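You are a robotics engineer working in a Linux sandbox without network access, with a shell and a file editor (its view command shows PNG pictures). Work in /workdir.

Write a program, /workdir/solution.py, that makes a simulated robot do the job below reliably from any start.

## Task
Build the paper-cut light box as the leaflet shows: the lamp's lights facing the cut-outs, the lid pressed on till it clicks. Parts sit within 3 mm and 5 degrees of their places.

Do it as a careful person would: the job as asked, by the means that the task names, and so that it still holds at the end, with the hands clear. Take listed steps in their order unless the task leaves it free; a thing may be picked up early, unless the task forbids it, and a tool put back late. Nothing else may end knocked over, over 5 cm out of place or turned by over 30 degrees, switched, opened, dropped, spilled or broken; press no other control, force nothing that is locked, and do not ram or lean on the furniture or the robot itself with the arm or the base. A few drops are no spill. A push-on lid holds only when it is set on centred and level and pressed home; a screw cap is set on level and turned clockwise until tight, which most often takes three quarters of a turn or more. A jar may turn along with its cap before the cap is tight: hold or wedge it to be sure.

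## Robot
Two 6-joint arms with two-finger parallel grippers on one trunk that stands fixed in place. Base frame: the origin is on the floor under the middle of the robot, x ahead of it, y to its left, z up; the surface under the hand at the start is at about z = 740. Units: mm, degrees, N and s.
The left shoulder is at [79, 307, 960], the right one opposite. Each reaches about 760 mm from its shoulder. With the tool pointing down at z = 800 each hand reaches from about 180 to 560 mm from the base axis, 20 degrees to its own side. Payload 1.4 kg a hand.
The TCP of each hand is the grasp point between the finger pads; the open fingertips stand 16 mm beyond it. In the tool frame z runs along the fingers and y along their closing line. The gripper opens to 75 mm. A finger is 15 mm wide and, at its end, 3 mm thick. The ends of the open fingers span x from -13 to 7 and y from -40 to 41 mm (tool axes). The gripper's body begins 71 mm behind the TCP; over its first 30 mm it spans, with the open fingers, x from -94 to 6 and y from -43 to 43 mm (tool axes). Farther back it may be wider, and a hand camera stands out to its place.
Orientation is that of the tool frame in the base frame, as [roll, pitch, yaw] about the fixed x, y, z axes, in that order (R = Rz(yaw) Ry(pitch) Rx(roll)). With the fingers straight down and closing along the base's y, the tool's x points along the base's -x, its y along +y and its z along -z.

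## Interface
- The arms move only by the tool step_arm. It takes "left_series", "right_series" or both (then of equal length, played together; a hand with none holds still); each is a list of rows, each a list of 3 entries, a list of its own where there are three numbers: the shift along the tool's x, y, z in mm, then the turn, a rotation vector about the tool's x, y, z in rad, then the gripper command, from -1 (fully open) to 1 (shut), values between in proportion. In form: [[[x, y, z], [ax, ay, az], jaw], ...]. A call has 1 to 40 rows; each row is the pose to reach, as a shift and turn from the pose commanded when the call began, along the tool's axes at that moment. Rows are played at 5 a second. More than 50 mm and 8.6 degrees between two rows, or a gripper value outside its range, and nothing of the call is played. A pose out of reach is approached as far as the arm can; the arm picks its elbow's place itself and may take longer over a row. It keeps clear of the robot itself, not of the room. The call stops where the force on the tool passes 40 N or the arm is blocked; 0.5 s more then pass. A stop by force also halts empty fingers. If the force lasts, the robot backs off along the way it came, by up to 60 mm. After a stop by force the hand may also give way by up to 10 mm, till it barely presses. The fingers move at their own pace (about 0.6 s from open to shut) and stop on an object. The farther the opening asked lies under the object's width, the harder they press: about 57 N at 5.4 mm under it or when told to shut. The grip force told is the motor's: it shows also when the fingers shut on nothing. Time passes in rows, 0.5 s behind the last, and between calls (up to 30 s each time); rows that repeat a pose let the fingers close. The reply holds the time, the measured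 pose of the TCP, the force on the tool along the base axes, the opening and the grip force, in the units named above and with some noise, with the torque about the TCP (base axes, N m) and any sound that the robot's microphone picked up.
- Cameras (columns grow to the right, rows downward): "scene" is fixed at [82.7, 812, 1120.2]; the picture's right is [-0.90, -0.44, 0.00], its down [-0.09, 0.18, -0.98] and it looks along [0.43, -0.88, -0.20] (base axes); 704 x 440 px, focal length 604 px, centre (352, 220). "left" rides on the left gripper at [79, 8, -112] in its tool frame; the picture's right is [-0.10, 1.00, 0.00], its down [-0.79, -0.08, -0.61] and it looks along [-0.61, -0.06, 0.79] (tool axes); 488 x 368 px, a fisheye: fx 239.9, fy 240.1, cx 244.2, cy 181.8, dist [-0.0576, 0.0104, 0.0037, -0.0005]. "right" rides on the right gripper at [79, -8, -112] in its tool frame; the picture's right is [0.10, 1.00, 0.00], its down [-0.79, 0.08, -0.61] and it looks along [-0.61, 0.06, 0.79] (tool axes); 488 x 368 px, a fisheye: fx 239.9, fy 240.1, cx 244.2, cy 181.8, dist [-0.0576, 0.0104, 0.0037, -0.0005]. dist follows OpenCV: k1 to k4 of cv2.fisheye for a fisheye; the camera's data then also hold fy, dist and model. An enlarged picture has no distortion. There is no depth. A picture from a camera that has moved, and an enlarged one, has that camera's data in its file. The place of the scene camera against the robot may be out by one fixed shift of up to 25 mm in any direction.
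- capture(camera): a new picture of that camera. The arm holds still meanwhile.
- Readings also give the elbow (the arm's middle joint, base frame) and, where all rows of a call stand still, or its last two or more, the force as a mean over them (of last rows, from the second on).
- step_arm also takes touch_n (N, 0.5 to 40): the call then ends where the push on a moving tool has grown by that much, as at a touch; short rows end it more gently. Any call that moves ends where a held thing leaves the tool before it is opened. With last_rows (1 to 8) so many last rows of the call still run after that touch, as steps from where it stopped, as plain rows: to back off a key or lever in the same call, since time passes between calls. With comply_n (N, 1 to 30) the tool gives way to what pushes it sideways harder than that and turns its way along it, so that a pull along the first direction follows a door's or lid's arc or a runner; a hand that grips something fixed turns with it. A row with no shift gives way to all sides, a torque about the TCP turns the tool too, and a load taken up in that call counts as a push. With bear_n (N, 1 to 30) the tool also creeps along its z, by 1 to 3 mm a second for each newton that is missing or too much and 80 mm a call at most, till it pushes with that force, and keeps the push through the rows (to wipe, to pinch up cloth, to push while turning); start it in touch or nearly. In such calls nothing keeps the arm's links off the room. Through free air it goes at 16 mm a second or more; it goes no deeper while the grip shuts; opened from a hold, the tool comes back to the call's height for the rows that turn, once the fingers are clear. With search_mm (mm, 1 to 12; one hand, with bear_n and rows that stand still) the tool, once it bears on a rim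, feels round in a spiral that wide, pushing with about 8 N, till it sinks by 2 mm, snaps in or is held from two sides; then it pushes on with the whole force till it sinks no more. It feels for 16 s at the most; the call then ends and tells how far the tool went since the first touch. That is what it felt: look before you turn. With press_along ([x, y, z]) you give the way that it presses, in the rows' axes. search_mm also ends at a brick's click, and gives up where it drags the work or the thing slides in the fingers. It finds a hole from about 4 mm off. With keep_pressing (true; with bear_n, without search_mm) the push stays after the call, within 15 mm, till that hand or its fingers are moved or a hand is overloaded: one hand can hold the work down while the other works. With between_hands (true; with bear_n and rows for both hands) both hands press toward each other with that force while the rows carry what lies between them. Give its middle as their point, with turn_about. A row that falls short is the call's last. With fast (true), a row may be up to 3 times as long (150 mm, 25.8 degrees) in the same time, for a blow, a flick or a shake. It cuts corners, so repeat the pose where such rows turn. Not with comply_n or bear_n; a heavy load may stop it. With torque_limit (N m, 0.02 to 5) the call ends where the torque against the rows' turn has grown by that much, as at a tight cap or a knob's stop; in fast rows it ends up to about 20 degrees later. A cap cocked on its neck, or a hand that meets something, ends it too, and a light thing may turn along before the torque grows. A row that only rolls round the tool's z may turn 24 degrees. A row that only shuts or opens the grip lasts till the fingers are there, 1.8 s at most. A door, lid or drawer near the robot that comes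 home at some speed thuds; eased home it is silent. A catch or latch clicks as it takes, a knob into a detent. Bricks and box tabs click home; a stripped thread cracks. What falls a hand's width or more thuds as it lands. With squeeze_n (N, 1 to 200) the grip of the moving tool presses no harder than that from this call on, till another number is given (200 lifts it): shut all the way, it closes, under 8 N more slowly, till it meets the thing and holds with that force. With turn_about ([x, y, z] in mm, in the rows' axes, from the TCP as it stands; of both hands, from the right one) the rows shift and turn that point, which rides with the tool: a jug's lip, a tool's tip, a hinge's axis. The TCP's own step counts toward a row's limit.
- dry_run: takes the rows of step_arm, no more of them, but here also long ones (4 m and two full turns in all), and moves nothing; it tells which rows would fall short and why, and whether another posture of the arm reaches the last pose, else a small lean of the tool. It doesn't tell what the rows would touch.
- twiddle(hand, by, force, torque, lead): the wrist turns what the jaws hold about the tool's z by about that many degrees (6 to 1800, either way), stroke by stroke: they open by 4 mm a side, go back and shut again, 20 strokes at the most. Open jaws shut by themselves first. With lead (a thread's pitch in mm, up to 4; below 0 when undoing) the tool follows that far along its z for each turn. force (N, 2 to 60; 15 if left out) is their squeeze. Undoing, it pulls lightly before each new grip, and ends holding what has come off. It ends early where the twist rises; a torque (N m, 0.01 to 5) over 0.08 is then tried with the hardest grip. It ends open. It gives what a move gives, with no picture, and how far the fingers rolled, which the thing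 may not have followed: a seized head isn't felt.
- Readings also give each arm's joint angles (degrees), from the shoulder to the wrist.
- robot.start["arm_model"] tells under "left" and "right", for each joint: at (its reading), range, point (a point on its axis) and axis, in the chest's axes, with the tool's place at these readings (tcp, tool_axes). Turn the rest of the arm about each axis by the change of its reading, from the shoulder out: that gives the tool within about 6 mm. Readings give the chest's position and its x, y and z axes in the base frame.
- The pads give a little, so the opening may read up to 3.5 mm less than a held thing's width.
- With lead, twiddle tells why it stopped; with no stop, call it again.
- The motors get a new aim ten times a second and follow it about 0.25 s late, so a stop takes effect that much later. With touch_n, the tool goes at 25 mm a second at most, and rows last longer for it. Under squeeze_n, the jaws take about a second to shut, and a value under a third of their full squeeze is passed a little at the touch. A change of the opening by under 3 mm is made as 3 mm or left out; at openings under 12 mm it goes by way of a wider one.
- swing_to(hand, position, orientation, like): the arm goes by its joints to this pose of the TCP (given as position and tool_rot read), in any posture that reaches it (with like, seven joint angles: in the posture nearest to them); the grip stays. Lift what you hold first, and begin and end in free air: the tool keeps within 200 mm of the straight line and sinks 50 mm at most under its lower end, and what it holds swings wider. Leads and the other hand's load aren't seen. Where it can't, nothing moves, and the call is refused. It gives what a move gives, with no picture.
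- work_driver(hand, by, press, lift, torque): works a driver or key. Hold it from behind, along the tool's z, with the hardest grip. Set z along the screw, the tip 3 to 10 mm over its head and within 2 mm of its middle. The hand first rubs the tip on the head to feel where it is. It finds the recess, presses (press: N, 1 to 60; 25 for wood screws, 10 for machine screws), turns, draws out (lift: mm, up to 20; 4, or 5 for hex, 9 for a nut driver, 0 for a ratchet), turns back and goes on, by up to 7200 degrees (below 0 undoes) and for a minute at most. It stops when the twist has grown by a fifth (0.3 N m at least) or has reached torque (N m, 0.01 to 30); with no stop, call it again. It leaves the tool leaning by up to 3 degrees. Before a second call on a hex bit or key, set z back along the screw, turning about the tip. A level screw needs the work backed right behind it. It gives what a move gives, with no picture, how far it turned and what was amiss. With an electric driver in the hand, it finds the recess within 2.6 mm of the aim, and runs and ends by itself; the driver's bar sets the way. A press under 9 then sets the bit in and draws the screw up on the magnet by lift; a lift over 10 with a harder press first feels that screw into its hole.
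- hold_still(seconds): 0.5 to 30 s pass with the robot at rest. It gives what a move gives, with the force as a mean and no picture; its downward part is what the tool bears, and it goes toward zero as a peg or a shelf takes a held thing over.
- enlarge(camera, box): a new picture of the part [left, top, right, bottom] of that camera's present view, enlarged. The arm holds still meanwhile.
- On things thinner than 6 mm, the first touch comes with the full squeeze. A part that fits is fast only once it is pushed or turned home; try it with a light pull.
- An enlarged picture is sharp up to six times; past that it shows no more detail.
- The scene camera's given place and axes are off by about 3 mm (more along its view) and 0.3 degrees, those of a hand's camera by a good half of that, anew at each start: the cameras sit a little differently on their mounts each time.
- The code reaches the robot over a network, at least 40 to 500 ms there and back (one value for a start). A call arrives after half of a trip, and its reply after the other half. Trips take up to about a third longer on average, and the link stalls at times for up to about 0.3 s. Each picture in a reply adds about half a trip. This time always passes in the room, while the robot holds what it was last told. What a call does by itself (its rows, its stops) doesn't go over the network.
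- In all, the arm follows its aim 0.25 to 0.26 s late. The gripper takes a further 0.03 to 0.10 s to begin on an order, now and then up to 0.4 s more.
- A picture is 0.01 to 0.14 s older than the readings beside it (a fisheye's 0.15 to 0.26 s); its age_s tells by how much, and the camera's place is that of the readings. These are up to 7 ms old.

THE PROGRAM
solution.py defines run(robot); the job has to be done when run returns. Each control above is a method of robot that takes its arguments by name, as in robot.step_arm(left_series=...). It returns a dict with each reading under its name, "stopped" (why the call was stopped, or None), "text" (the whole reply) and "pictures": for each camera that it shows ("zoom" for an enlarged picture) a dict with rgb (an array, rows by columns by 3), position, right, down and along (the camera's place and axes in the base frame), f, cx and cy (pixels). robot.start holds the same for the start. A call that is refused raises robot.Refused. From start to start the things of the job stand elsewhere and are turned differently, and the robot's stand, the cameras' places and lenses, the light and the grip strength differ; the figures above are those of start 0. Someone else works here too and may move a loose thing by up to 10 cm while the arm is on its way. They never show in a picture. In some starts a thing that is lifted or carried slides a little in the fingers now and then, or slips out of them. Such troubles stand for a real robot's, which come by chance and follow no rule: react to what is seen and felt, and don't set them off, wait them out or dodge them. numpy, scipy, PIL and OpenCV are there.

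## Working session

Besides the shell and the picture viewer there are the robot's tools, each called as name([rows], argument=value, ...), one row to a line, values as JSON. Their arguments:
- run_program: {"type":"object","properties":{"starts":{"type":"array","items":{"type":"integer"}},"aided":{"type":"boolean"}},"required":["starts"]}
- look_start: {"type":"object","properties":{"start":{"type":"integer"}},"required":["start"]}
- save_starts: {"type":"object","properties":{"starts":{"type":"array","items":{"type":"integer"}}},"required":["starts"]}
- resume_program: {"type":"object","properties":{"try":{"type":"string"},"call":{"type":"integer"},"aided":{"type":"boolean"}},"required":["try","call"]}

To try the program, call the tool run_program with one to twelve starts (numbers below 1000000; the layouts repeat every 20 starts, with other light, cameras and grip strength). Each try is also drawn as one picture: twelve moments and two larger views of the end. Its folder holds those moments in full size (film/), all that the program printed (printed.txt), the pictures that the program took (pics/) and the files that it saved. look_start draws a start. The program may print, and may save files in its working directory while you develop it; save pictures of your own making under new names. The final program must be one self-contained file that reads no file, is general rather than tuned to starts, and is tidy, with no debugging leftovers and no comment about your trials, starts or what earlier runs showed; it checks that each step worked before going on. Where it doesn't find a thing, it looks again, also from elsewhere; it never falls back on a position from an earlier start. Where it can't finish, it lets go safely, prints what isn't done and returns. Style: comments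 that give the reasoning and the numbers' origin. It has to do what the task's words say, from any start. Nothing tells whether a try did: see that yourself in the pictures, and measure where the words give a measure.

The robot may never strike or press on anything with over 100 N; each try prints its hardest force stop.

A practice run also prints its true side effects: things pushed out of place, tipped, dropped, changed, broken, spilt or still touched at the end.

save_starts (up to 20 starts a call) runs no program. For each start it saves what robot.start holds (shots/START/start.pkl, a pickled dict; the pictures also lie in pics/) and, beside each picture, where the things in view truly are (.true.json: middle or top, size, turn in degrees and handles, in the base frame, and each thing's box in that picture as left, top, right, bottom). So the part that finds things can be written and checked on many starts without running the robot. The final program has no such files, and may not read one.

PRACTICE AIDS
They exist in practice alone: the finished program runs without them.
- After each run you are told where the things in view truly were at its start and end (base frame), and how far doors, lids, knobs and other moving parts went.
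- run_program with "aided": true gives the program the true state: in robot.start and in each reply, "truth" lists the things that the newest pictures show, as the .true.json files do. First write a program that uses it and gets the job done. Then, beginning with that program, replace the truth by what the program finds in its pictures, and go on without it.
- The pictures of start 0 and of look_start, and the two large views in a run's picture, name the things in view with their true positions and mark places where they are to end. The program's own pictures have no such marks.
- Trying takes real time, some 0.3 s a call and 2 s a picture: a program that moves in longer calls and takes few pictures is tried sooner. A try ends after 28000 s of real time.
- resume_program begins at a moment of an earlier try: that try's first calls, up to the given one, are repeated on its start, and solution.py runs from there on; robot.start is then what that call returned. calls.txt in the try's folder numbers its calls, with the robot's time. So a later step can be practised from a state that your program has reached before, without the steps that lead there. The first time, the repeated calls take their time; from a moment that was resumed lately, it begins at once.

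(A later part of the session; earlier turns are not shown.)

```bash
cd /workdir && ls && wc -l src/*.py && cat src/a_geometry.py
```

```text
__pycache__
build.sh
dev.py
edit.py
kin.py
kin0.py
lib0.py
lightbox.py
mont.py
pics
poses6.pkl
runs
shots
solution.py
src
src_old1
src_old2
src_old3
src_old4
src_old5
start0
survey.py
t1.py
t10.py
t11.py
t12.py
t13.py
t14.py
t15.py
t16.py
t17.py
t18.py
t19.py
t2.py
t20.py
t21.py
t22.py
t23.py
t24.py
t25.py
t26.py
t27.py
t28.py
t29.py
t3.py
t30.py
t31.py
t32.py
t33.py
t34.py
t35.py
t36.py
t37.py
t4.py
t5.py
t6.py
t7.py
t8.py
t9.py
vis0.py
vis1.py
wrapper.py
  295 src/a_geometry.py
  276 src/b_vision.py
  226 src/c_arm.py
  240 src/d_world.py
  170 src/e_scene.py
   97 src/f_plan.py
  355 src/g_job.py
 1659 total
"""Builds the paper-cut light box: five cut-outs, the lamp panel, then the lid.

The slots catch a cut-out within 2.5 mm, while the arms are read up to some degrees wrong and
stick in their joints. So nothing is placed by the readings alone: the hand cameras fit the
edges of the kit's parts, one hand carries and the other watches, and each move is corrected
by what is seen. Units are mm and degrees. Unless said otherwise, poses are 4x4 matrices in
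the board's frame: origin in the middle of the mat, x away from the robot, y left, z up.
"""
import itertools

import cv2
import numpy as np
from numpy.linalg import inv, norm
from scipy.optimize import least_squares
from scipy.sparse.csgraph import dijkstra
from scipy.spatial.transform import Rotation


class Trouble(Exception):
    """A step did not work and could not be mended where it failed."""


class Dropped(Trouble):
    """The fingers have lost what they held."""

    def __init__(self, part):
        super().__init__(f'the {part.name} slipped out of the fingers')
        self.part = part


# ---------------------------------------------------------------------------------- geometry

def turn(axis, degrees):
    """Rotation matrices about axis 0, 1 or 2."""
    angle = np.radians(degrees)
    i, j = (axis + 1) % 3, (axis + 2) % 3
    R = np.zeros(np.shape(angle) + (3, 3))
    R[..., axis, axis] = 1
    R[..., i, i] = R[..., j, j] = np.cos(angle)
    R[..., j, i], R[..., i, j] = np.sin(angle), -np.sin(angle)
    return R


def pose(place=(0, 0, 0), R=np.eye(3)):
    place = np.asarray(place, float)
    T = np.zeros(np.broadcast_shapes(place.shape[:-1], R.shape[:-2]) + (4, 4))
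    T[..., :3, :3], T[..., :3, 3], T[..., 3, 3] = R, place, 1
    return T


def twist(v):
    """The pose for a shift and a rotation vector (six numbers)."""
    v = np.array(v, float)
    return pose(v[..., :3], Rotation.from_rotvec(v[..., 3:], degrees=True).as_matrix())


def gap(A, B):
    """The shift and rotation vector that lead from pose A to pose B, along A's axes."""
    D = inv(A) @ B
    spin = Rotation.from_matrix(D[..., :3, :3]).as_rotvec(degrees=True)
    return np.concatenate([D[..., :3, 3], spin], -1)


def spun(T, vectors):
    return vectors @ np.swapaxes(T[..., :3, :3], -1, -2)


def moved(T, points):
    return spun(T, np.asarray(points, float)) + T[..., None, :3, 3]


def raised(T, height):
    return pose(np.multiply.outer(height, [0, 0, 1])) @ T


def backed(T, distance):
    """A tool pose drawn back along the fingers."""
    return T @ pose([0, 0, -distance])


def unit(v):
    return v / np.maximum(norm(v, axis=-1, keepdims=True), 1e-9)


def grid(*axes):
    return np.stack(np.meshgrid(*axes, indexing='ij'), -1).reshape(-1, len(axes)).astype(float)


def span(reach, step):
    count = int(round(reach / step))
    return np.arange(-count, count + 1) * step


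# ------------------------------------------------------------------------------ the kit's shapes
# All sizes are the kit's own, measured from enlarged pictures of its parts. Each part has its
# origin in the middle of its underside and its long side along y.

def outline(corners):
    return list(zip(corners, corners[1:] + corners[:1]))


def level_outline(x, y, z):
    return outline([(-x, -y, z), (x, -y, z), (x, y, z), (-x, y, z)])


def upright_outline(x, y, low, high):
    return outline([(x, -y, low), (x, y, low), (x, y, high), (x, -y, high)])


def uprights(xs, ys, low, high):
    return [((x, y, low), (x, y, high)) for x in xs for y in ys]


class Shape:
    """Edge points to match in pictures, blocks that hide them, a hull to keep clear of, and the
    thickness that lies between the fingers."""

    def __init__(self, edges, blocks, thickness=None, step=4):
        points, ways = [], []
        for a, b in np.array(edges, float):
            count = max(1, round(norm(b - a) / step))
            points += [a + (b - a) * (k + .5) / count for k in range(count)]
            ways += [unit(b - a)] * count
        self.points, self.ways = np.array(points), np.array(ways)
        self.blocks, self.thickness = np.array(blocks, float), thickness
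        self.hull = np.array([self.blocks[:, 0].min(0), self.blocks[:, 1].max(0)])
        self.corners = grid(*self.hull.T)


MAT = (150, 350)                       # half sizes
HOLDERS = [(20, -225), (-90, 225), (-90, -225), (100, 225), (5, 225)]
LAMP_HOLDER = (115, -225)
HOLDER_HEIGHT = 18
FRAME_MARK = (60, 0)                   # the frame's place on the mat; it stands loose there
RIM, RIB_TOP, FLOOR = 116, 108, 8      # heights in the frame
SLOTS = -35 + 13 * np.arange(5)        # x of the cut-outs' slots, from the window backward
LAMP_BAY = 33.3
LID_LIP, LID_PLATE, KNOB_MIDDLE, KNOB_TOP = 7, 13, 29.5, 38


def board_shape():
    edges = level_outline(*MAT, 0)
    blocks = [[(-MAT[0], -MAT[1], -8), (*MAT, 0)]]
    feet = [(x, y + dy, 1.4) for x, y in HOLDERS for dy in (-45, 45)]
    feet += [(LAMP_HOLDER[0], LAMP_HOLDER[1] + dy, 8.3) for dy in (-63, 63)]
    for (x, y, half_gap), side in itertools.product(feet, (-1, 1)):
        near, far = x + side * half_gap, x + side * (half_gap + 10)
        edges += uprights([far], (y - 6, y + 6), 0, HOLDER_HEIGHT - 2)
        edges += [((far, y - 6, 0), (far, y + 6, 0))]
        edges += [((near, y + dy, 0), (far, y + dy, 0)) for dy in (-6, 6)]
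        blocks.append([(min(near, far), y - 6, 0), (max(near, far), y + 6, HOLDER_HEIGHT)])
    return Shape(edges, blocks, 22.8, step=6)          # it is taken by a pair of holder blocks


def frame_shape():
    edges = level_outline(48, 78, RIM) + level_outline(42, 70, RIM) + level_outline(48, 78, 0)
    edges += uprights((-48, 48), (-78, 78), 0, RIM)
    for x in (-48, -42):               # the window, outside and inside
        edges += upright_outline(x, 59.7, 18, 95)
    blocks = [[(42, -78, 0), (48, 78, RIM)], [(-48, -78, 0), (48, 78, FLOOR)],
              [(-48, -78, 0), (-42, 78, 18)], [(-48, -78, 95), (-42, 78, RIM)]]
    ribs = list(zip(np.r_[-42, SLOTS + 1.4], np.r_[SLOTS - 1.4, 25]))
    for side in (-1, 1):
        for x0, x1, y0, y1, top in [(-48, 48, 70, 78, RIM), (-48, -42, 59.7, 78, RIM)] + [
                (a, b, 65, 72, RIB_TOP - 4) for a, b in ribs]:
            low, high = sorted((side * y0, side * y1))
            blocks.append([(x0, low, 0), (x1, high, top)])
        edges += uprights(np.ravel(ribs)[1:], [side * 65], FLOOR, RIB_TOP - 4)
        for a, b in ribs[1:5]:         # the ribs' tops, chamfered by 2 mm
            edges += outline([(x, side * y, RIB_TOP) for x, y in
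                              ((a + 2, 65), (b - 2, 65), (b - 2, 70), (a + 2, 70))])
    return Shape(edges, blocks)


def card_shape(sill=None):
    """A cut-out: a plate whose lower corners are cut off by 3 x 7 mm. Most have a round-cornered
    window, whose sides run down to the picture at the height of the sill."""
    lines = outline([(-66.5, 0), (66.5, 0), (69.5, 7), (69.5, 100), (-69.5, 100), (-69.5, 7)])
    if sill:
        lines += [((-50, 84.3), (50, 84.3))] + [((y, sill), (y, 78)) for y in (-56.5, 56.5)]
    edges = [((x, *a), (x, *b)) for x in (-1, 1) for a, b in lines]
    return Shape(edges, [[(-1, -66.5, 0), (1, 66.5, 100)], [(-1, -69.5, 7), (1, 69.5, 100)]], 2)


def lamp_shape():
    """A black box; its front bears a white sheet with fifteen round lights."""
    edges = level_outline(7.5, 69, 0) + level_outline(7.5, 69, 98)
    edges += uprights((-7.5, 7.5), (-69, 69), 0, 98)
    edges += upright_outline(-7.9, 60.5, 8.5, 89.5)
    for y, z in grid(span(48.2, 24.1), 49 + span(25.2, 25.2)):
        edges += outline(list([-7.9, y, z] + turn(0, np.arange(0, 360, 60)) @ [0, 0, 4]))
    return Shape(edges, [[(-7.5, -69, 0), (7.5, 69, 98)]], 15)


def lid_shape():
    edges = level_outline(48, 78, LID_PLATE) + level_outline(48, 78, LID_LIP)
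    edges += uprights((-48, 48), (-78, 78), LID_LIP, LID_PLATE)
    return Shape(edges, [[(-48, -78, LID_LIP), (48, 78, LID_PLATE)],
                         [(-39, -67, 0), (39, 67, LID_LIP)],
                         [(-12, -12, LID_PLATE), (12, 12, KNOB_TOP)]], 24)


class Body:
    """A thing with a pose. A held or fitted part rides on its parent: a hand or the frame."""

    def __init__(self, name, shape, place):
        self.name, self.shape, self.place, self.parent = name, shape, place, None

    @property
    def pose(self):
        return self.place if self.parent is None else self.parent.pose @ self.place

    def attach(self, parent):
        now = self.pose
        self.place, self.parent = now if parent is None else inv(parent.pose) @ now, parent

    def squared(self, across=0):
        """A held panel's place as the flat pads make it: square between them."""
        normal = self.place[:3, 0]
        R = Rotation.align_vectors([0, np.sign(normal[1]), 0], normal)[0].as_matrix()
        place = pose(R=R) @ self.place
        place[1, 3] = across
        return place


# -------------------------------------------------------------------------------- the arm's build
# Link lengths and joint ranges are those of robot.start["arm_model"]. The third of the seven
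# joint readings is a constant, so q has six entries. side is +1 for left and -1 for right.

LOWEST = np.array([-148., -88, 24, -88, 2, -118])   # the elbow, straight at 14, stays bent
HIGHEST = np.array([173., 118, 175, 88, 178, 118])
UPPER_ARM, FOREARM, WRIST, HAND = 264, np.array([245, 0, 60.]), 74, np.array([44, 0, 166.3])
TOOL_AXES = np.array([[0, 0, 1], [0, 1, 0], [-1, 0, 0.]])
DOWN = np.diag([-1., 1, -1])           # the tool's axes with the fingers straight down


def chain(side, q):
    """The tool's pose in the base frame, and the places of the joints and the wrist's motor."""
    q = np.moveaxis(np.asarray(q, float), -1, 0)
    R = turn(2, -side * q[0])
    joints = [np.array([60, 300 * side, 960]) + R @ [20, 0, 0]]
    for angle, link in ((q[1], [0, 0, UPPER_ARM]), (q[2] - 90, FOREARM), (q[3], [WRIST, 0, 0])):
        R = R @ turn(1, angle)
        joints.append(joints[-1] + R @ link)
    joints.append(joints[3] + R @ [0, 0, 45])
    R = R @ turn(2, side * (q[4] - 90)) @ turn(0, -side * q[5]) @ TOOL_AXES
    return pose(joints[3] + R @ HAND, R), np.stack(joints, -2)


def joints_for(side, T):
    """The elbow-up joint angles for a tool pose in the base frame; too far gives a straight arm."""
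    R = T[..., :3, :3]
    x, y, z = np.moveaxis(T[..., :3, 3] - R @ HAND - [60, 300 * side, 960], -1, 0)
    heading = np.degrees(np.arctan2(y, x))
    R = turn(2, -heading) @ R @ TOOL_AXES.T
    swing = np.degrees(np.arcsin(np.clip(R[..., 1, 0], -1, 1)))
    pitch = np.arctan2(-R[..., 2, 0], R[..., 0, 0])
    R = turn(2, -swing) @ turn(1, -np.degrees(pitch)) @ R
    roll = np.degrees(np.arctan2(R[..., 2, 1], R[..., 1, 1]))
    out, up = np.hypot(x, y) - 20 - WRIST * np.cos(pitch), z + WRIST * np.sin(pitch)
    a, b = UPPER_ARM, norm(FOREARM)
    bend = np.arccos(np.clip((out ** 2 + up ** 2 - a * a - b * b) / (2 * a * b), -1, 1))
    shoulder = np.arctan2(out, up) - np.arctan2(b * np.sin(bend), a + b * np.cos(bend))
    elbow = bend + np.arctan2(FOREARM[2], FOREARM[0])
    shoulder, elbow, pitch = np.degrees([shoulder, elbow, pitch])
    return np.stack([-side * heading, shoulder, elbow, pitch - shoulder - elbow + 90,
                     90 + side * swing, -side * roll], -1)


def leeway(q):
    """Degrees left to the nearest joint limit. Near full stretch the elbow's buy little reach."""
    return (np.minimum(q - LOWEST, HIGHEST - q) * [1, 1, .5, 1, 1, 1]).min(-1)


def gripper_balls(side, opening):
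    """Balls (x, y, z, radius) in the tool's frame that fill the gripper and its camera."""
    # A finger is a triangle with its straight edge at x = 6.5: x, z, radius, half thickness.
    finger = [(.5, 10, 6.5, 2), (-1, 1, 7.5, 2), (-11, 0, 6.5, 2), (-2, -11, 8.5, 4),
              (-21, -11, 8, 4), (-4, -26, 10.5, 7), (-33, -22, 9, 6), (-47, -34, 10, 8),
              (-22, -36, 12, 9), (-6, -48, 12.5, 11), (-65, -45, 11, 10), (-85, -54, 11, 11),
              (-36, -54, 14, 12)]
    balls = [(x, way * (opening / 2 + half), z, radius)
             for x, z, radius, half in finger for way in (-1, 1)]
    wide = max(36, opening / 2 + 10)
    balls += [(x, y, -84, 20) for x in (-78, -44, -10) for y in (-wide, 0, wide)]
    balls += [(-44, 0, z, 34) for z in (-115, -142)]
    balls += [(x, 5 * side, -124, 10) for x in (5, 25, 45, 65)] + [(88, 8 * side, -124, 21)]
    return np.array(balls, float)


def link_balls(joints):
    """Twelve balls that fill the upper arm, the forearm, the wrist and its motor."""
    along = np.array([.4, .6, .8, 1, 1.2, 1.4, 1.6, 1.8, 2, 2.5, 3, 4])
    blend = np.maximum(1 - abs(along[:, None] - np.arange(5)), 0)
    return blend @ joints, np.repeat([48, 42, 38], [6, 3, 3])
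```

```bash
cd /workdir && cat src/b_vision.py src/c_arm.py
```

```text
# ------------------------------------------------------------------------------------- vision

class Shot:
    """One picture of a hand camera, whole (fisheye) or enlarged (pinhole)."""

    def __init__(self, arm, picture):
        self.arm, self.rgb = arm, picture['rgb']
        self.dist = picture.get('dist') if picture.get('model') == 'fisheye' else None
        self.focal = np.array([picture['f'], picture.get('fy', picture['f'])])
        self.centre = np.array([picture['cx'], picture['cy']]) - .5
        self.zoom = picture['f'] / 240
        # Logarithms make an edge's strength the same under any brightness and colour cast.
        light = np.log(cv2.GaussianBlur(self.rgb.astype(np.float32), (0, 0), .6) + 12)
        red, green, blue = cv2.split(light)
        self.tones = cv2.merge([(red + green + blue) / 3, 1.5 * (red - blue),
                                1.5 * (green - (red + blue) / 2)])
        self.maps = {}

    def pixels(self, points):
        """Where points given in the camera's frame appear."""
        flat, depth = points[..., :2], points[..., 2:]
        if self.dist is None:
            return flat / np.maximum(depth, 1e-3) * self.focal + self.centre
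        off_axis = np.hypot(flat[..., :1], flat[..., 1:]) + 1e-9
        angle = np.arctan2(off_axis, depth)
        bend = np.polyval([*self.dist[::-1], 1], angle * angle)
        return flat * (angle * bend / off_axis) * self.focal + self.centre

    def project(self, points, camera=None):
        return self.pixels(moved(inv(self.arm.camera if camera is None else camera), points))

    def shows(self, pixels):
        height, width = self.rgb.shape[:2]
        u, v = pixels[..., 0], pixels[..., 1]
        inside = (u > 3) & (u < width - 4) & (v > 3) & (v < height - 4)
        if self.dist is not None:      # the fisheye's picture is a disc
            inside &= np.hypot(u - self.centre[0], v - self.centre[1]) < .97 * self.focal[0]
        return inside

    def sample(self, pixels):
        where = pixels.astype(np.float32).reshape(len(pixels), -1, 2)
        found = cv2.remap(self.tones, where, None, cv2.INTER_CUBIC,
                          borderMode=cv2.BORDER_REPLICATE)
        return found.reshape(pixels.shape[:-1] + (3,))

    def traces(self, T, points, ways):
        """For edge points of a body at pose T: pixels, unit normals, and pixels per mm of edge."""
        to_camera = inv(self.arm.camera) @ T
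        points = moved(to_camera, points)
        pixels = self.pixels(points)
        along = self.pixels(points + spun(to_camera, ways)) - pixels
        return pixels, unit(along)[..., ::-1] * [-1, 1], norm(along, axis=-1)

    def nearest_edge(self, pixels, normals, reach):
        """How far along each normal the likeliest edge lies, and a weight for its strength."""
        steps = np.arange(-np.ceil(reach) - 1, np.ceil(reach) + 1.01, .5)
        line = pixels[:, None] + steps[:, None] * normals[:, None]
        beside = 1.2 * normals[:, None, ::-1] * [-1, 1]
        profile = sum(self.sample(line + k * beside) for k in (-1, 0, 1)) / 3
        slope = norm(profile[:, 2:] - profile[:, :-2], axis=-1)
        before, here, after, steps = slope[:, :-2], slope[:, 1:-1], slope[:, 2:], steps[2:-2]
        merit = np.minimum(here, .25) * np.exp(-(steps / reach) ** 2)
        merit *= (here >= before) & (here > after)
        best = np.arange(len(pixels)), merit.argmax(1)
        a, b, c = before[best], here[best], after[best]
        offset = steps[best[1]] + np.clip(.25 * (a - c) / np.minimum(a - 2 * b + c, -1e-6), -.5, .5)
        # Grain makes slopes of about 0.02 a pixel; a clear edge has 0.08 or more.
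        return offset, np.clip((b - .02) / .06, 0, 1) * (merit[best] > 0)

    def edge_maps(self, blur):
        """Blurred edge strength above its surroundings, for twelve directions of the normal."""
        if blur not in self.maps:
            gx, gy = (cv2.Sobel(self.tones, -1, *order, scale=1 / 8) for order in ((1, 0), (0, 1)))
            straight, slanted = (gx * gx - gy * gy).sum(2), 2 * (gx * gy).sum(2)
            maps = []
            for angle in np.arange(12) * np.pi / 6:
                power = np.maximum(straight * np.cos(angle) + slanted * np.sin(angle), 0)
                near = cv2.GaussianBlur(np.minimum(np.sqrt(power) / .12, 1), (0, 0), blur)
                maps.append(near - cv2.GaussianBlur(near, (0, 0), 4 * blur))
            self.maps[blur] = np.array(maps)
        return self.maps[blur]

    def rate(self, poses, points, ways, blur):
        """How well edge points fall on edges of their own direction, for many poses at once."""
        maps, scores = self.edge_maps(blur), []
        for batch in np.array_split(poses, 1 + len(poses) * len(points) // 100000):
            pixels, normals, scale = self.traces(batch, points, ways)
            seen = self.shows(pixels)
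            u, v = np.moveaxis(np.where(seen[..., None], pixels + .5, 0).astype(int), -1, 0)
            way = np.rint(np.arctan2(normals[..., 1], normals[..., 0]) * 12 / np.pi).astype(int)
            scores.append((maps[way % 12, v, u] * seen * np.minimum(scale, 1.5)).sum(1))
        return np.concatenate(scores)


def behind_blocks(eye, points, blocks, margin=-.25):
    """As a rule the blocks are shrunk a little, so as not to hide the edges that lie on them."""
    rays = points - eye
    rays = np.where(abs(rays) < 1e-9, 1e-9, rays)[:, None]
    a, b = (blocks[:, 0] - margin - eye) / rays, (blocks[:, 1] + margin - eye) / rays
    enter, leave = np.minimum(a, b).max(-1), np.maximum(a, b).min(-1)
    return ((enter < leave) & (enter < 1) & (leave > 0)).any(1)


def behind_balls(eye, points, centres, radii):
    rays, centres = points - eye, centres - eye
    distance = norm(centres, axis=1)
    centres, radii, distance = (a[distance > radii] for a in (centres, radii, distance))
    along = unit(rays) @ centres.T
    nearest = np.clip(along, 0, norm(rays, axis=1)[:, None])
    return (distance ** 2 - 2 * nearest * along + nearest ** 2 < radii ** 2).any(1)


def peaks(scores, spots, apart, count):
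    """The best spots, no two of them closer than apart (given for each coordinate)."""
    scores, best = scores.copy(), []
    while len(best) < count and np.isfinite(scores.max()):
        best.append(spots[scores.argmax()])
        scores[(abs(spots - best[-1]) <= apart).all(1)] = -np.inf
    return best


def sensitivity(T, points, pull):
    """How residuals with these gradients change with a twist of the pose T."""
    back = inv(T)
    pull = spun(back, pull)
    return np.c_[pull, np.radians(np.cross(moved(back, points), pull))]


class Fit:
    """Moves hands and parts till their edges lie on those of the pictures.

    slack gives, for each body that may move, how far its place is expected to be off (six
    numbers along its own axes). All other bodies hold still and anchor the cameras.
    """

    def __init__(self, world, shots, slack):
        self.world, self.shots = world, shots
        self.slack = {body: np.array(sigma, float) for body, sigma in slack.items()}
        self.expected = self.state()

    def state(self):
        return {body: body.place for body in self.slack}

    def restore(self, state):
        for body, place in state.items():
            body.place = place

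    def visible(self, shots):
        """For each shot and body, the edge points in view."""
        views = []
        for shot, body in itertools.product(shots, self.world.bodies):
            points = moved(body.pose, body.shape.points)
            index = np.flatnonzero(shot.shows(shot.project(points)))
            index = index[~self.world.hidden(shot.arm.camera[:3, 3], points[index], of=body)]
            if len(index):
                views.append((shot, body, body.shape.points[index], body.shape.ways[index]))
        return views

    @staticmethod
    def match(view, reach):
        shot, body, points, ways = view
        pixels, normals, scale = shot.traces(body.pose, points, ways)
        offset, strength = shot.nearest_edge(pixels, normals, reach * shot.zoom ** .6)
        # Points that crowd into few pixels tell less than their number says.
        share = np.minimum(scale / shot.zoom, 1) * shot.shows(pixels)
        return pixels + offset[:, None] * normals, normals, offset, strength, share

    def descend(self, views, matches, reach):
        """One Gauss-Newton step; far matches count less (Cauchy weights)."""
        column = {body: slice(6 * k, 6 * k + 6) for k, body in enumerate(self.slack)}
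        stiffness = np.concatenate([sigma ** -2 for sigma in self.slack.values()])
        matrix = np.diag(stiffness)
        force = -stiffness * np.concatenate([gap(self.expected[b], b.place) for b in self.slack])
        for (shot, body, points, _), (found, normals, _, strength, share) in zip(views, matches):
            points = moved(body.pose, points)
            probes = points + np.r_[np.zeros((1, 3)), .1 * np.eye(3)][:, None]
            misses = ((shot.project(probes) - found) * normals).sum(-1)
            miss, pull = misses[0], (misses[1:] - misses[0]).T / .1
            jacobian = np.zeros((len(points), len(force)))
            for mover, sign in ((body, 1), (body.parent, 1), (shot.arm, -1)):
                if mover in column:
                    jacobian[:, column[mover]] += sign * sensitivity(mover.pose, points, pull)
            blur = shot.zoom ** .6
            weight = strength * share / (1 + (4 * miss / (reach * blur)) ** 2) / blur
            matrix += jacobian.T @ (jacobian * weight[:, None])
            force -= jacobian.T @ (weight * miss)
        step = np.linalg.solve(matrix, force)
        self.restore({body: body.place @ twist(step[column[body]]) for body in self.slack})

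    def refine(self, reaches=(6, 4, 3, 2)):
        """Fits from the present poses. Returns how many more edge points then agree than the
        two in five that would by chance in a busy picture, less a few for having strayed far."""
        views = self.visible(self.shots)
        for reach in reaches:
            matches = [self.match(view, reach) for view in views]
            for _ in range(2):
                self.descend(views, matches, reach)
        self.agree = dict.fromkeys(self.world.bodies, 0.)
        self.seen = dict.fromkeys(self.world.bodies, 0.)
        self.anchors = dict.fromkeys(self.world.arms, 0.)
        for view in views:
            shot, body = view[:2]
            _, _, offset, strength, share = self.match(view, 2)
            agree = (strength * share * np.exp(-(offset / shot.zoom ** .6) ** 2)).sum()
            self.agree[body] += agree
            self.seen[body] += share.sum()
            self.anchors[shot.arm] += 0 if body.parent in self.world.arms else agree
        surprise = sum(norm(gap(self.expected[body], body.place) / sigma) ** 2
                       for body, sigma in self.slack.items())
        return sum(self.agree.values()) - .4 * sum(self.seen.values()) - min(surprise / 2, 10)

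    def support(self, *bodies):
        """The share of these bodies' visible edges that the pictures confirm."""
        return sum(self.agree[b] for b in bodies) / max(sum(self.seen[b] for b in bodies), 15)

    def best_of(self, guesses, reaches=(5, 3, 2)):
        """Fits from the present places and from some changed ones; keeps what agrees best."""
        start, results = self.state(), []
        for guess in [{}, *guesses]:
            self.restore({**start, **guess})
            results.append((self.refine(reaches), self.state()))
        self.restore(max(results, key=lambda result: result[0])[1])
        self.refine((3, 2))

    def search_camera(self, shot, edges, origin, reach, step, count, blur):
        """Shifts the still parts' edges over a grid of twists about an origin, then fits the
        camera from the best few."""
        points = np.vstack([moved(body.pose, points) for body, points, _ in edges])
        ways = np.vstack([spun(body.pose, ways) for body, _, ways in edges])
        every = 1 + len(points) // 250
        spots = grid(*map(span, reach, step))
        shifts = origin @ twist(spots) @ inv(origin)
        scores = shot.rate(shifts, points[::every], ways[::every], blur)
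        best = twist(peaks(scores, spots, 2.1 * np.array(step), count))
        places = origin @ inv(best) @ inv(origin) @ shot.arm.place
        self.best_of([{shot.arm: place} for place in places], (3 * blur, 2 * blur, 3, 2))

    def sweep_table(self, shot):
        """Finds the kit anywhere within the arms' reach."""
        eye, edges = shot.arm.camera[:3, 3], []
        for body in self.world.bodies:
            index = ~self.world.hidden(eye, moved(body.pose, body.shape.points), arms=[])
            edges.append((body, body.shape.points[index], body.shape.ways[index]))
        self.search_camera(shot, edges, pose(), (200, 200, 0, 0, 0, 12), (8, 8, 1, 1, 1, 3), 8, 3)

    def aim_camera(self, shot, degrees):
        """Finds by how much a camera is turned from where it is read."""
        edges = [view[1:] for view in self.visible([shot]) if view[1].parent is not shot.arm]
        if sum(len(points) for _, points, _ in edges) > 40:
            self.search_camera(shot, edges, shot.arm.camera, [0] * 3 + [degrees] * 3,
                               (1, 1, 1, .7, .7, 1.4), 2 + int(degrees / 2), 2)

    def shift_camera(self, shot, body):
        """Finds by how much a camera is shifted against a body close before it."""
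        edges = [view[1:] for view in self.visible([shot]) if view[1] is body]
        if edges:
            self.search_camera(shot, edges, body.pose, (12, 12, 12, 0, 0, 0), [1.5] * 6, 4, 2)

    def seek(self, body, reach, step, centre=np.eye(4), shots=None, movers=None):
        """Searches a body's pose on a grid of twists (half widths and steps) about a centre.

        movers are the bodies whose places may be to blame: the body itself, or its hand.
        """
        spots = grid(*map(span, reach, step))
        poses, scores = body.pose @ centre @ twist(spots) @ inv(centre), np.zeros(len(spots))
        for shot in shots or self.shots:
            eye = moved(inv(body.pose), [shot.arm.camera[:3, 3]])[0]
            index = np.flatnonzero(~behind_blocks(eye, body.shape.points, body.shape.blocks))
            index = index[::1 + len(index) // 100]
            scores += shot.rate(poses, body.shape.points[index], body.shape.ways[index], 2.5)
        best = peaks(scores, spots, 1.5 * np.array(step), 3)
        changes = body.pose @ centre @ twist(best) @ inv(centre) @ inv(body.pose)
        self.best_of([{mover: mover.place @ inv(mover.pose) @ change @ mover.pose}
                      for mover in movers or [body] for change in changes])


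# -------------------------------------------------------------------------------- arm control

FRICTION = np.array([.38, 1.3, .85, .9, .9, .65])   # degrees by which a joint trails its aim,
SCATTER = np.array([.08, .2, .3, .24, .14, .13])    # and how that varies from move to move
STIFFNESS = np.array([80, 80, 80, 25, 10, 10.])     # N m/rad, roughly, from the force readings
LEVERS = np.array([9, 9, 7, 5, 4, 3.])              # mm that the hand sweeps for each degree


def allowed(aim):
    """A joint aim that the robot can take: within the ranges, and short of a straight elbow."""
    return np.clip(aim, LOWEST - [0, 0, 6, 0, 0, 0] + .3, HIGHEST - .3)


class Goal:
    """A tool pose, judged at probe points that ride on the tool, with a tolerance (mm) along
    each axis of a reference pose."""

    def __init__(self, tool, probes, reference, tolerance):
        self.tool, self.probes = tool, probes
        self.scale = reference[:3, :3] / tolerance

    def errors(self, tools):
        miss = (moved(tools, self.probes) - moved(self.tool, self.probes)) @ self.scale
        return miss.reshape(miss.shape[:-2] + (-1,))

    def miss(self, arm):
        """The worst error, in tolerances."""
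        return abs(self.errors(arm.pose)).max()


class Arm(Body):
    """One arm. As a Body, its pose is the best knowledge of where the tool truly is."""

    def __init__(self, world, name, side):
        super().__init__(name, None, np.eye(4))
        self.world, self.side, self.opening = world, side, 75.
        start = world.robot.start
        self.offsets = np.zeros(6)     # true joint angles less the read ones
        self.slip = np.eye(4)          # what the offsets leave unexplained near the last look
        self.stations = []             # pairs of read joint angles and seen tool pose
        self.seen_at = np.full(6, np.inf)              # the joint angles at the last look
        self.note(start)
        picture = start['pictures'][name]
        axes = np.c_[picture['right'], picture['down'], picture['along']]
        camera = pose(picture['position'], Rotation.from_matrix(axes).as_matrix())
        self.mount = inv(chain(side, self.q)[0]) @ camera
        self.aim = self.q
        # A joint rests at aim - sag - way * friction. Both are learned with a Kalman filter.
        self.trail = np.c_[np.zeros(6), FRICTION]
        self.doubt = np.tile(np.diag([.1, .04]), (6, 1, 1))

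    @property
    def camera(self):
        return self.pose @ self.mount

    @property
    def load(self):
        return next((body for body in self.world.bodies if body.parent is self), None)

    def tool_at(self, q):
        return inv(self.world.board_pose) @ chain(self.side, q + self.offsets)[0] @ self.slip

    def joints_at(self, T):
        return joints_for(self.side, self.world.board_pose @ T @ inv(self.slip)) - self.offsets

    def trust(self):
        """Keeps what a look has shown of the tool's pose, for the moves near it."""
        self.slip = np.eye(4)
        self.slip = inv(self.tool_at(self.q)) @ self.place

    def balls(self, q, opening=None, tool=None, loaded=False):
        """Centres and radii of balls that fill the arm at joint angles q: 12 for the links, then
        the gripper's, then points on its load."""
        centres, radii = link_balls(chain(self.side, q + self.offsets)[1])
        hand = gripper_balls(self.side, self.width if opening is None else opening)
        if loaded and self.load:
            shape = self.load.shape
            rim = moved(self.load.place, np.r_[shape.corners, shape.points[::7]])
            hand = np.r_[hand, np.c_[rim, np.zeros(len(rim))]]
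        tool = self.tool_at(q) if tool is None else tool
        return (np.concatenate([moved(inv(self.world.board_pose), centres),
                                moved(tool, hand[:, :3])], -2), np.r_[radii, hand[:, 3]])

    def note(self, reply):
        """Takes over a reply's readings. The tool's pose sharpens the rounded joint angles."""
        q = np.delete(reply[self.name + '_joint angles'], 2)
        R = Rotation.from_euler('xyz', reply[self.name + '_tool_rot'], degrees=True).as_matrix()
        tools = chain(self.side, q + np.r_[np.zeros((1, 6)), np.eye(6) * .1])[0]
        noise = np.array([.15] * 3 + [.07] * 3)
        jacobian = (gap(tools[0], tools[1:]) / .1 / noise).T
        miss = gap(tools[0], pose(reply[self.name + '_position'], R)) / noise
        self.q = q + np.linalg.solve(jacobian.T @ jacobian + np.eye(6) / .07 ** 2,
                                     jacobian.T @ miss)
        self.width = reply[self.name + '_gripper_width']
        self.place = self.tool_at(self.q)

    def send(self, aims, **options):
        """Plays joint aims as rows. A stop leaves the robot's own aim unknown, near the hand."""
        rows = [self.aim]
        for aim in aims:               # a row may go 50 mm and 8.6 degrees
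            step = gap(*chain(self.side, [rows[-1], aim])[0])
            count = 1 + int(max(norm(step[:3]) / 45, norm(step[3:]) / 7.8))
            rows += list(np.linspace(rows[-1], aim, count + 1)[1:])
        for first in range(1, len(rows), 40):
            batch = rows[first:first + 40]
            series = [[step[:3].tolist(), np.radians(step[3:]).tolist(), 1 - self.opening / 37.5]
                      for step in gap(chain(self.side, self.aim)[0], chain(self.side, batch)[0])]
            reply = self.world.call('step_arm', **{self.name + '_series': series}, **options)
            self.aim = batch[-1]
            if reply['stopped']:
                self.aim = self.q
                self.doubt[:, 0, 0] += .5
                break
        for arm in self.world.arms:
            part = arm.load
            if part and arm.width < part.shape.thickness / 5:
                part.attach(None)
                raise Dropped(part)
        return reply

    def follow(self, path, free=True, **options):
        """Moves through joint angles, leading each joint by its friction. The last row takes
        the lead off again, because a joint that is left under strain creeps and jumps.

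        free says that nothing is touched, so that what the joints trail by can be learned.
        """
        start, at, way, aims = self.q, self.q, np.zeros(6), []
        sag, friction = self.trail.T
        for q in path:
            moving = abs(q - at) > np.where(np.sign(q - at) == way, .01, .1)
            way, at = np.where(moving, np.sign(q - at), way), np.where(moving, q, at)
            aims.append(allowed(at + sag + way * friction))
        reply = self.send(aims + aims[-1:] * 2 + [allowed(at + sag)], **options)
        # Both change with the posture, the sag more so.
        self.doubt += np.diag([.002, .0006]) * (.5 + min(abs(self.q - start).max(), 40))
        if free and not reply['stopped']:
            for j in np.flatnonzero(way):
                row = np.array([1, way[j]])
                gain = self.doubt[j] @ row / (row @ self.doubt[j] @ row + SCATTER[j] ** 2)
                self.trail[j] += gain * (aims[-1][j] - self.q[j] - row @ self.trail[j])
                self.doubt[j] -= np.outer(gain, row @ self.doubt[j])
            self.trail[:, 1] = np.clip(self.trail[:, 1], .5 * FRICTION, 1.8 * FRICTION)
        return reply

    def sweep(self, corners):
        """Goes from joint angles to joint angles, easing in and out of each leg."""
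        path, at = [], self.q
        for corner in corners:
            # 50 mm by the levers is well inside a row's limits of 50 mm and 8.6 degrees.
            count = 2 + int(max(abs(corner - at) @ LEVERS / 50, abs(corner - at).sum() / 7) * 1.5)
            share = np.arange(1, count + 1) / count
            path += list(at + np.outer(share * share * (3 - 2 * share), corner - at))
            at = corner
        return self.follow(path)

    def glide(self, T, step=8, **options):
        """Moves the tool along a straight line."""
        way = gap(self.pose, T)
        count = 1 + int(max(norm(way[:3]) / step, norm(way[3:]) / 2))
        path = self.joints_at(self.pose @ twist(np.outer(np.arange(1, count + 1) / count, way)))
        if leeway(path).min() < -4 or abs(np.diff(np.r_[[self.q], path], axis=0)).max() > 25:
            raise Trouble(f'the {self.name} arm cannot reach along its line')
        return self.follow(path, **options)

    def settle(self, goal, rounds=6):
        """Creeps to a pose. Each joint that moves adds its scatter while the others stick fast,
        so of the sets of joints that can get there, each round moves the one that scatters least.
        """
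        for _ in range(rounds):
            errors = goal.errors(self.tool_at(self.q + np.r_[np.zeros((1, 6)), np.eye(6) * .1]))
            error, jacobian = errors[0], (errors[1:] - errors[0]).T / .1
            if abs(error).max() < 1:
                return
            choices = []
            for chosen in grid(*[(0, 1)] * 6)[1:]:
                active = jacobian * chosen
                step = -np.linalg.solve(active.T @ active + .1 * np.eye(6), active.T @ error)
                step = np.clip(self.q + step, LOWEST - [0, 0, 3, 0, 0, 0], HIGHEST) - self.q
                step *= abs(step) > .1
                left = error + active @ step
                cost = left @ left + norm(active * SCATTER) ** 2 / 2 + .1 * step @ step
                choices.append(((not step.any(), abs(left).max() > .8, cost), step))
            step = min(choices, key=lambda choice: choice[0])[1]
            count = 1 + int(abs(step).sum() / 3)
            self.follow(self.q + np.outer(np.arange(1, count + 1) / count, step))

    def descent(self, q, point):
        """The joints' change that lowers a point on the tool by 1 mm, with the shoulder alone."""
        heights = moved(self.tool_at(q + np.outer([0, 1], [0, 1, 0, 0, 0, 0])), [point])[:, 0, 2]
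        return np.array([0, 1, 0, 0, 0, 0]) / (heights[0] - heights[1])

    def press(self, rest, newtons):
        """Pushes straight down on what the tool rests on at these joint angles.

        A lower pose as the aim would also bend the soft wrist and shove the work aside, so each
        joint's aim is led by just the torque that it has to give.
        """
        heights = self.tool_at(rest + np.r_[np.zeros((1, 6)), np.eye(6)])[:, 2, 3]
        lead = np.degrees(newtons * np.degrees(heights[0] - heights[1:]) / 1000 / STIFFNESS)
        aim = allowed(rest + lead + self.trail[:, 0] + np.clip(lead, -1, 1) * self.trail[:, 1])
        count = 2 + int(abs(aim - self.aim).sum() / 3)
        return self.send([*np.linspace(self.aim, aim, count)[1:], aim, aim])

    def grip(self, opening):
        """Works the fingers and returns the opening that they come to."""
        self.opening = opening
        self.send([self.aim] * 5)      # a second: they take 0.6 s and may start 0.4 s late
        return self.width

    def shoot(self):
        return Shot(self, self.world.call('capture', camera=self.name)['pictures'][self.name])

    def enlarge(self, whole, focus):
        """A list with an enlargement that holds the focus points, if they are in view."""
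        pixels = whole.project(focus)
        pixels = pixels[whole.shows(pixels)]
        if len(pixels) < 2:
            return []
        size = np.array(whole.rgb.shape[1::-1])
        half = np.clip(np.ptp(pixels, axis=0).max() / 2 + 12, 45, 120)
        middle = np.clip((pixels.min(0) + pixels.max(0)) / 2, half, size - half)
        reply = self.world.call('enlarge', camera=self.name,
                                box=np.r_[middle - half, middle + half].tolist())
        return [Shot(self, reply['pictures']['zoom'])]
```

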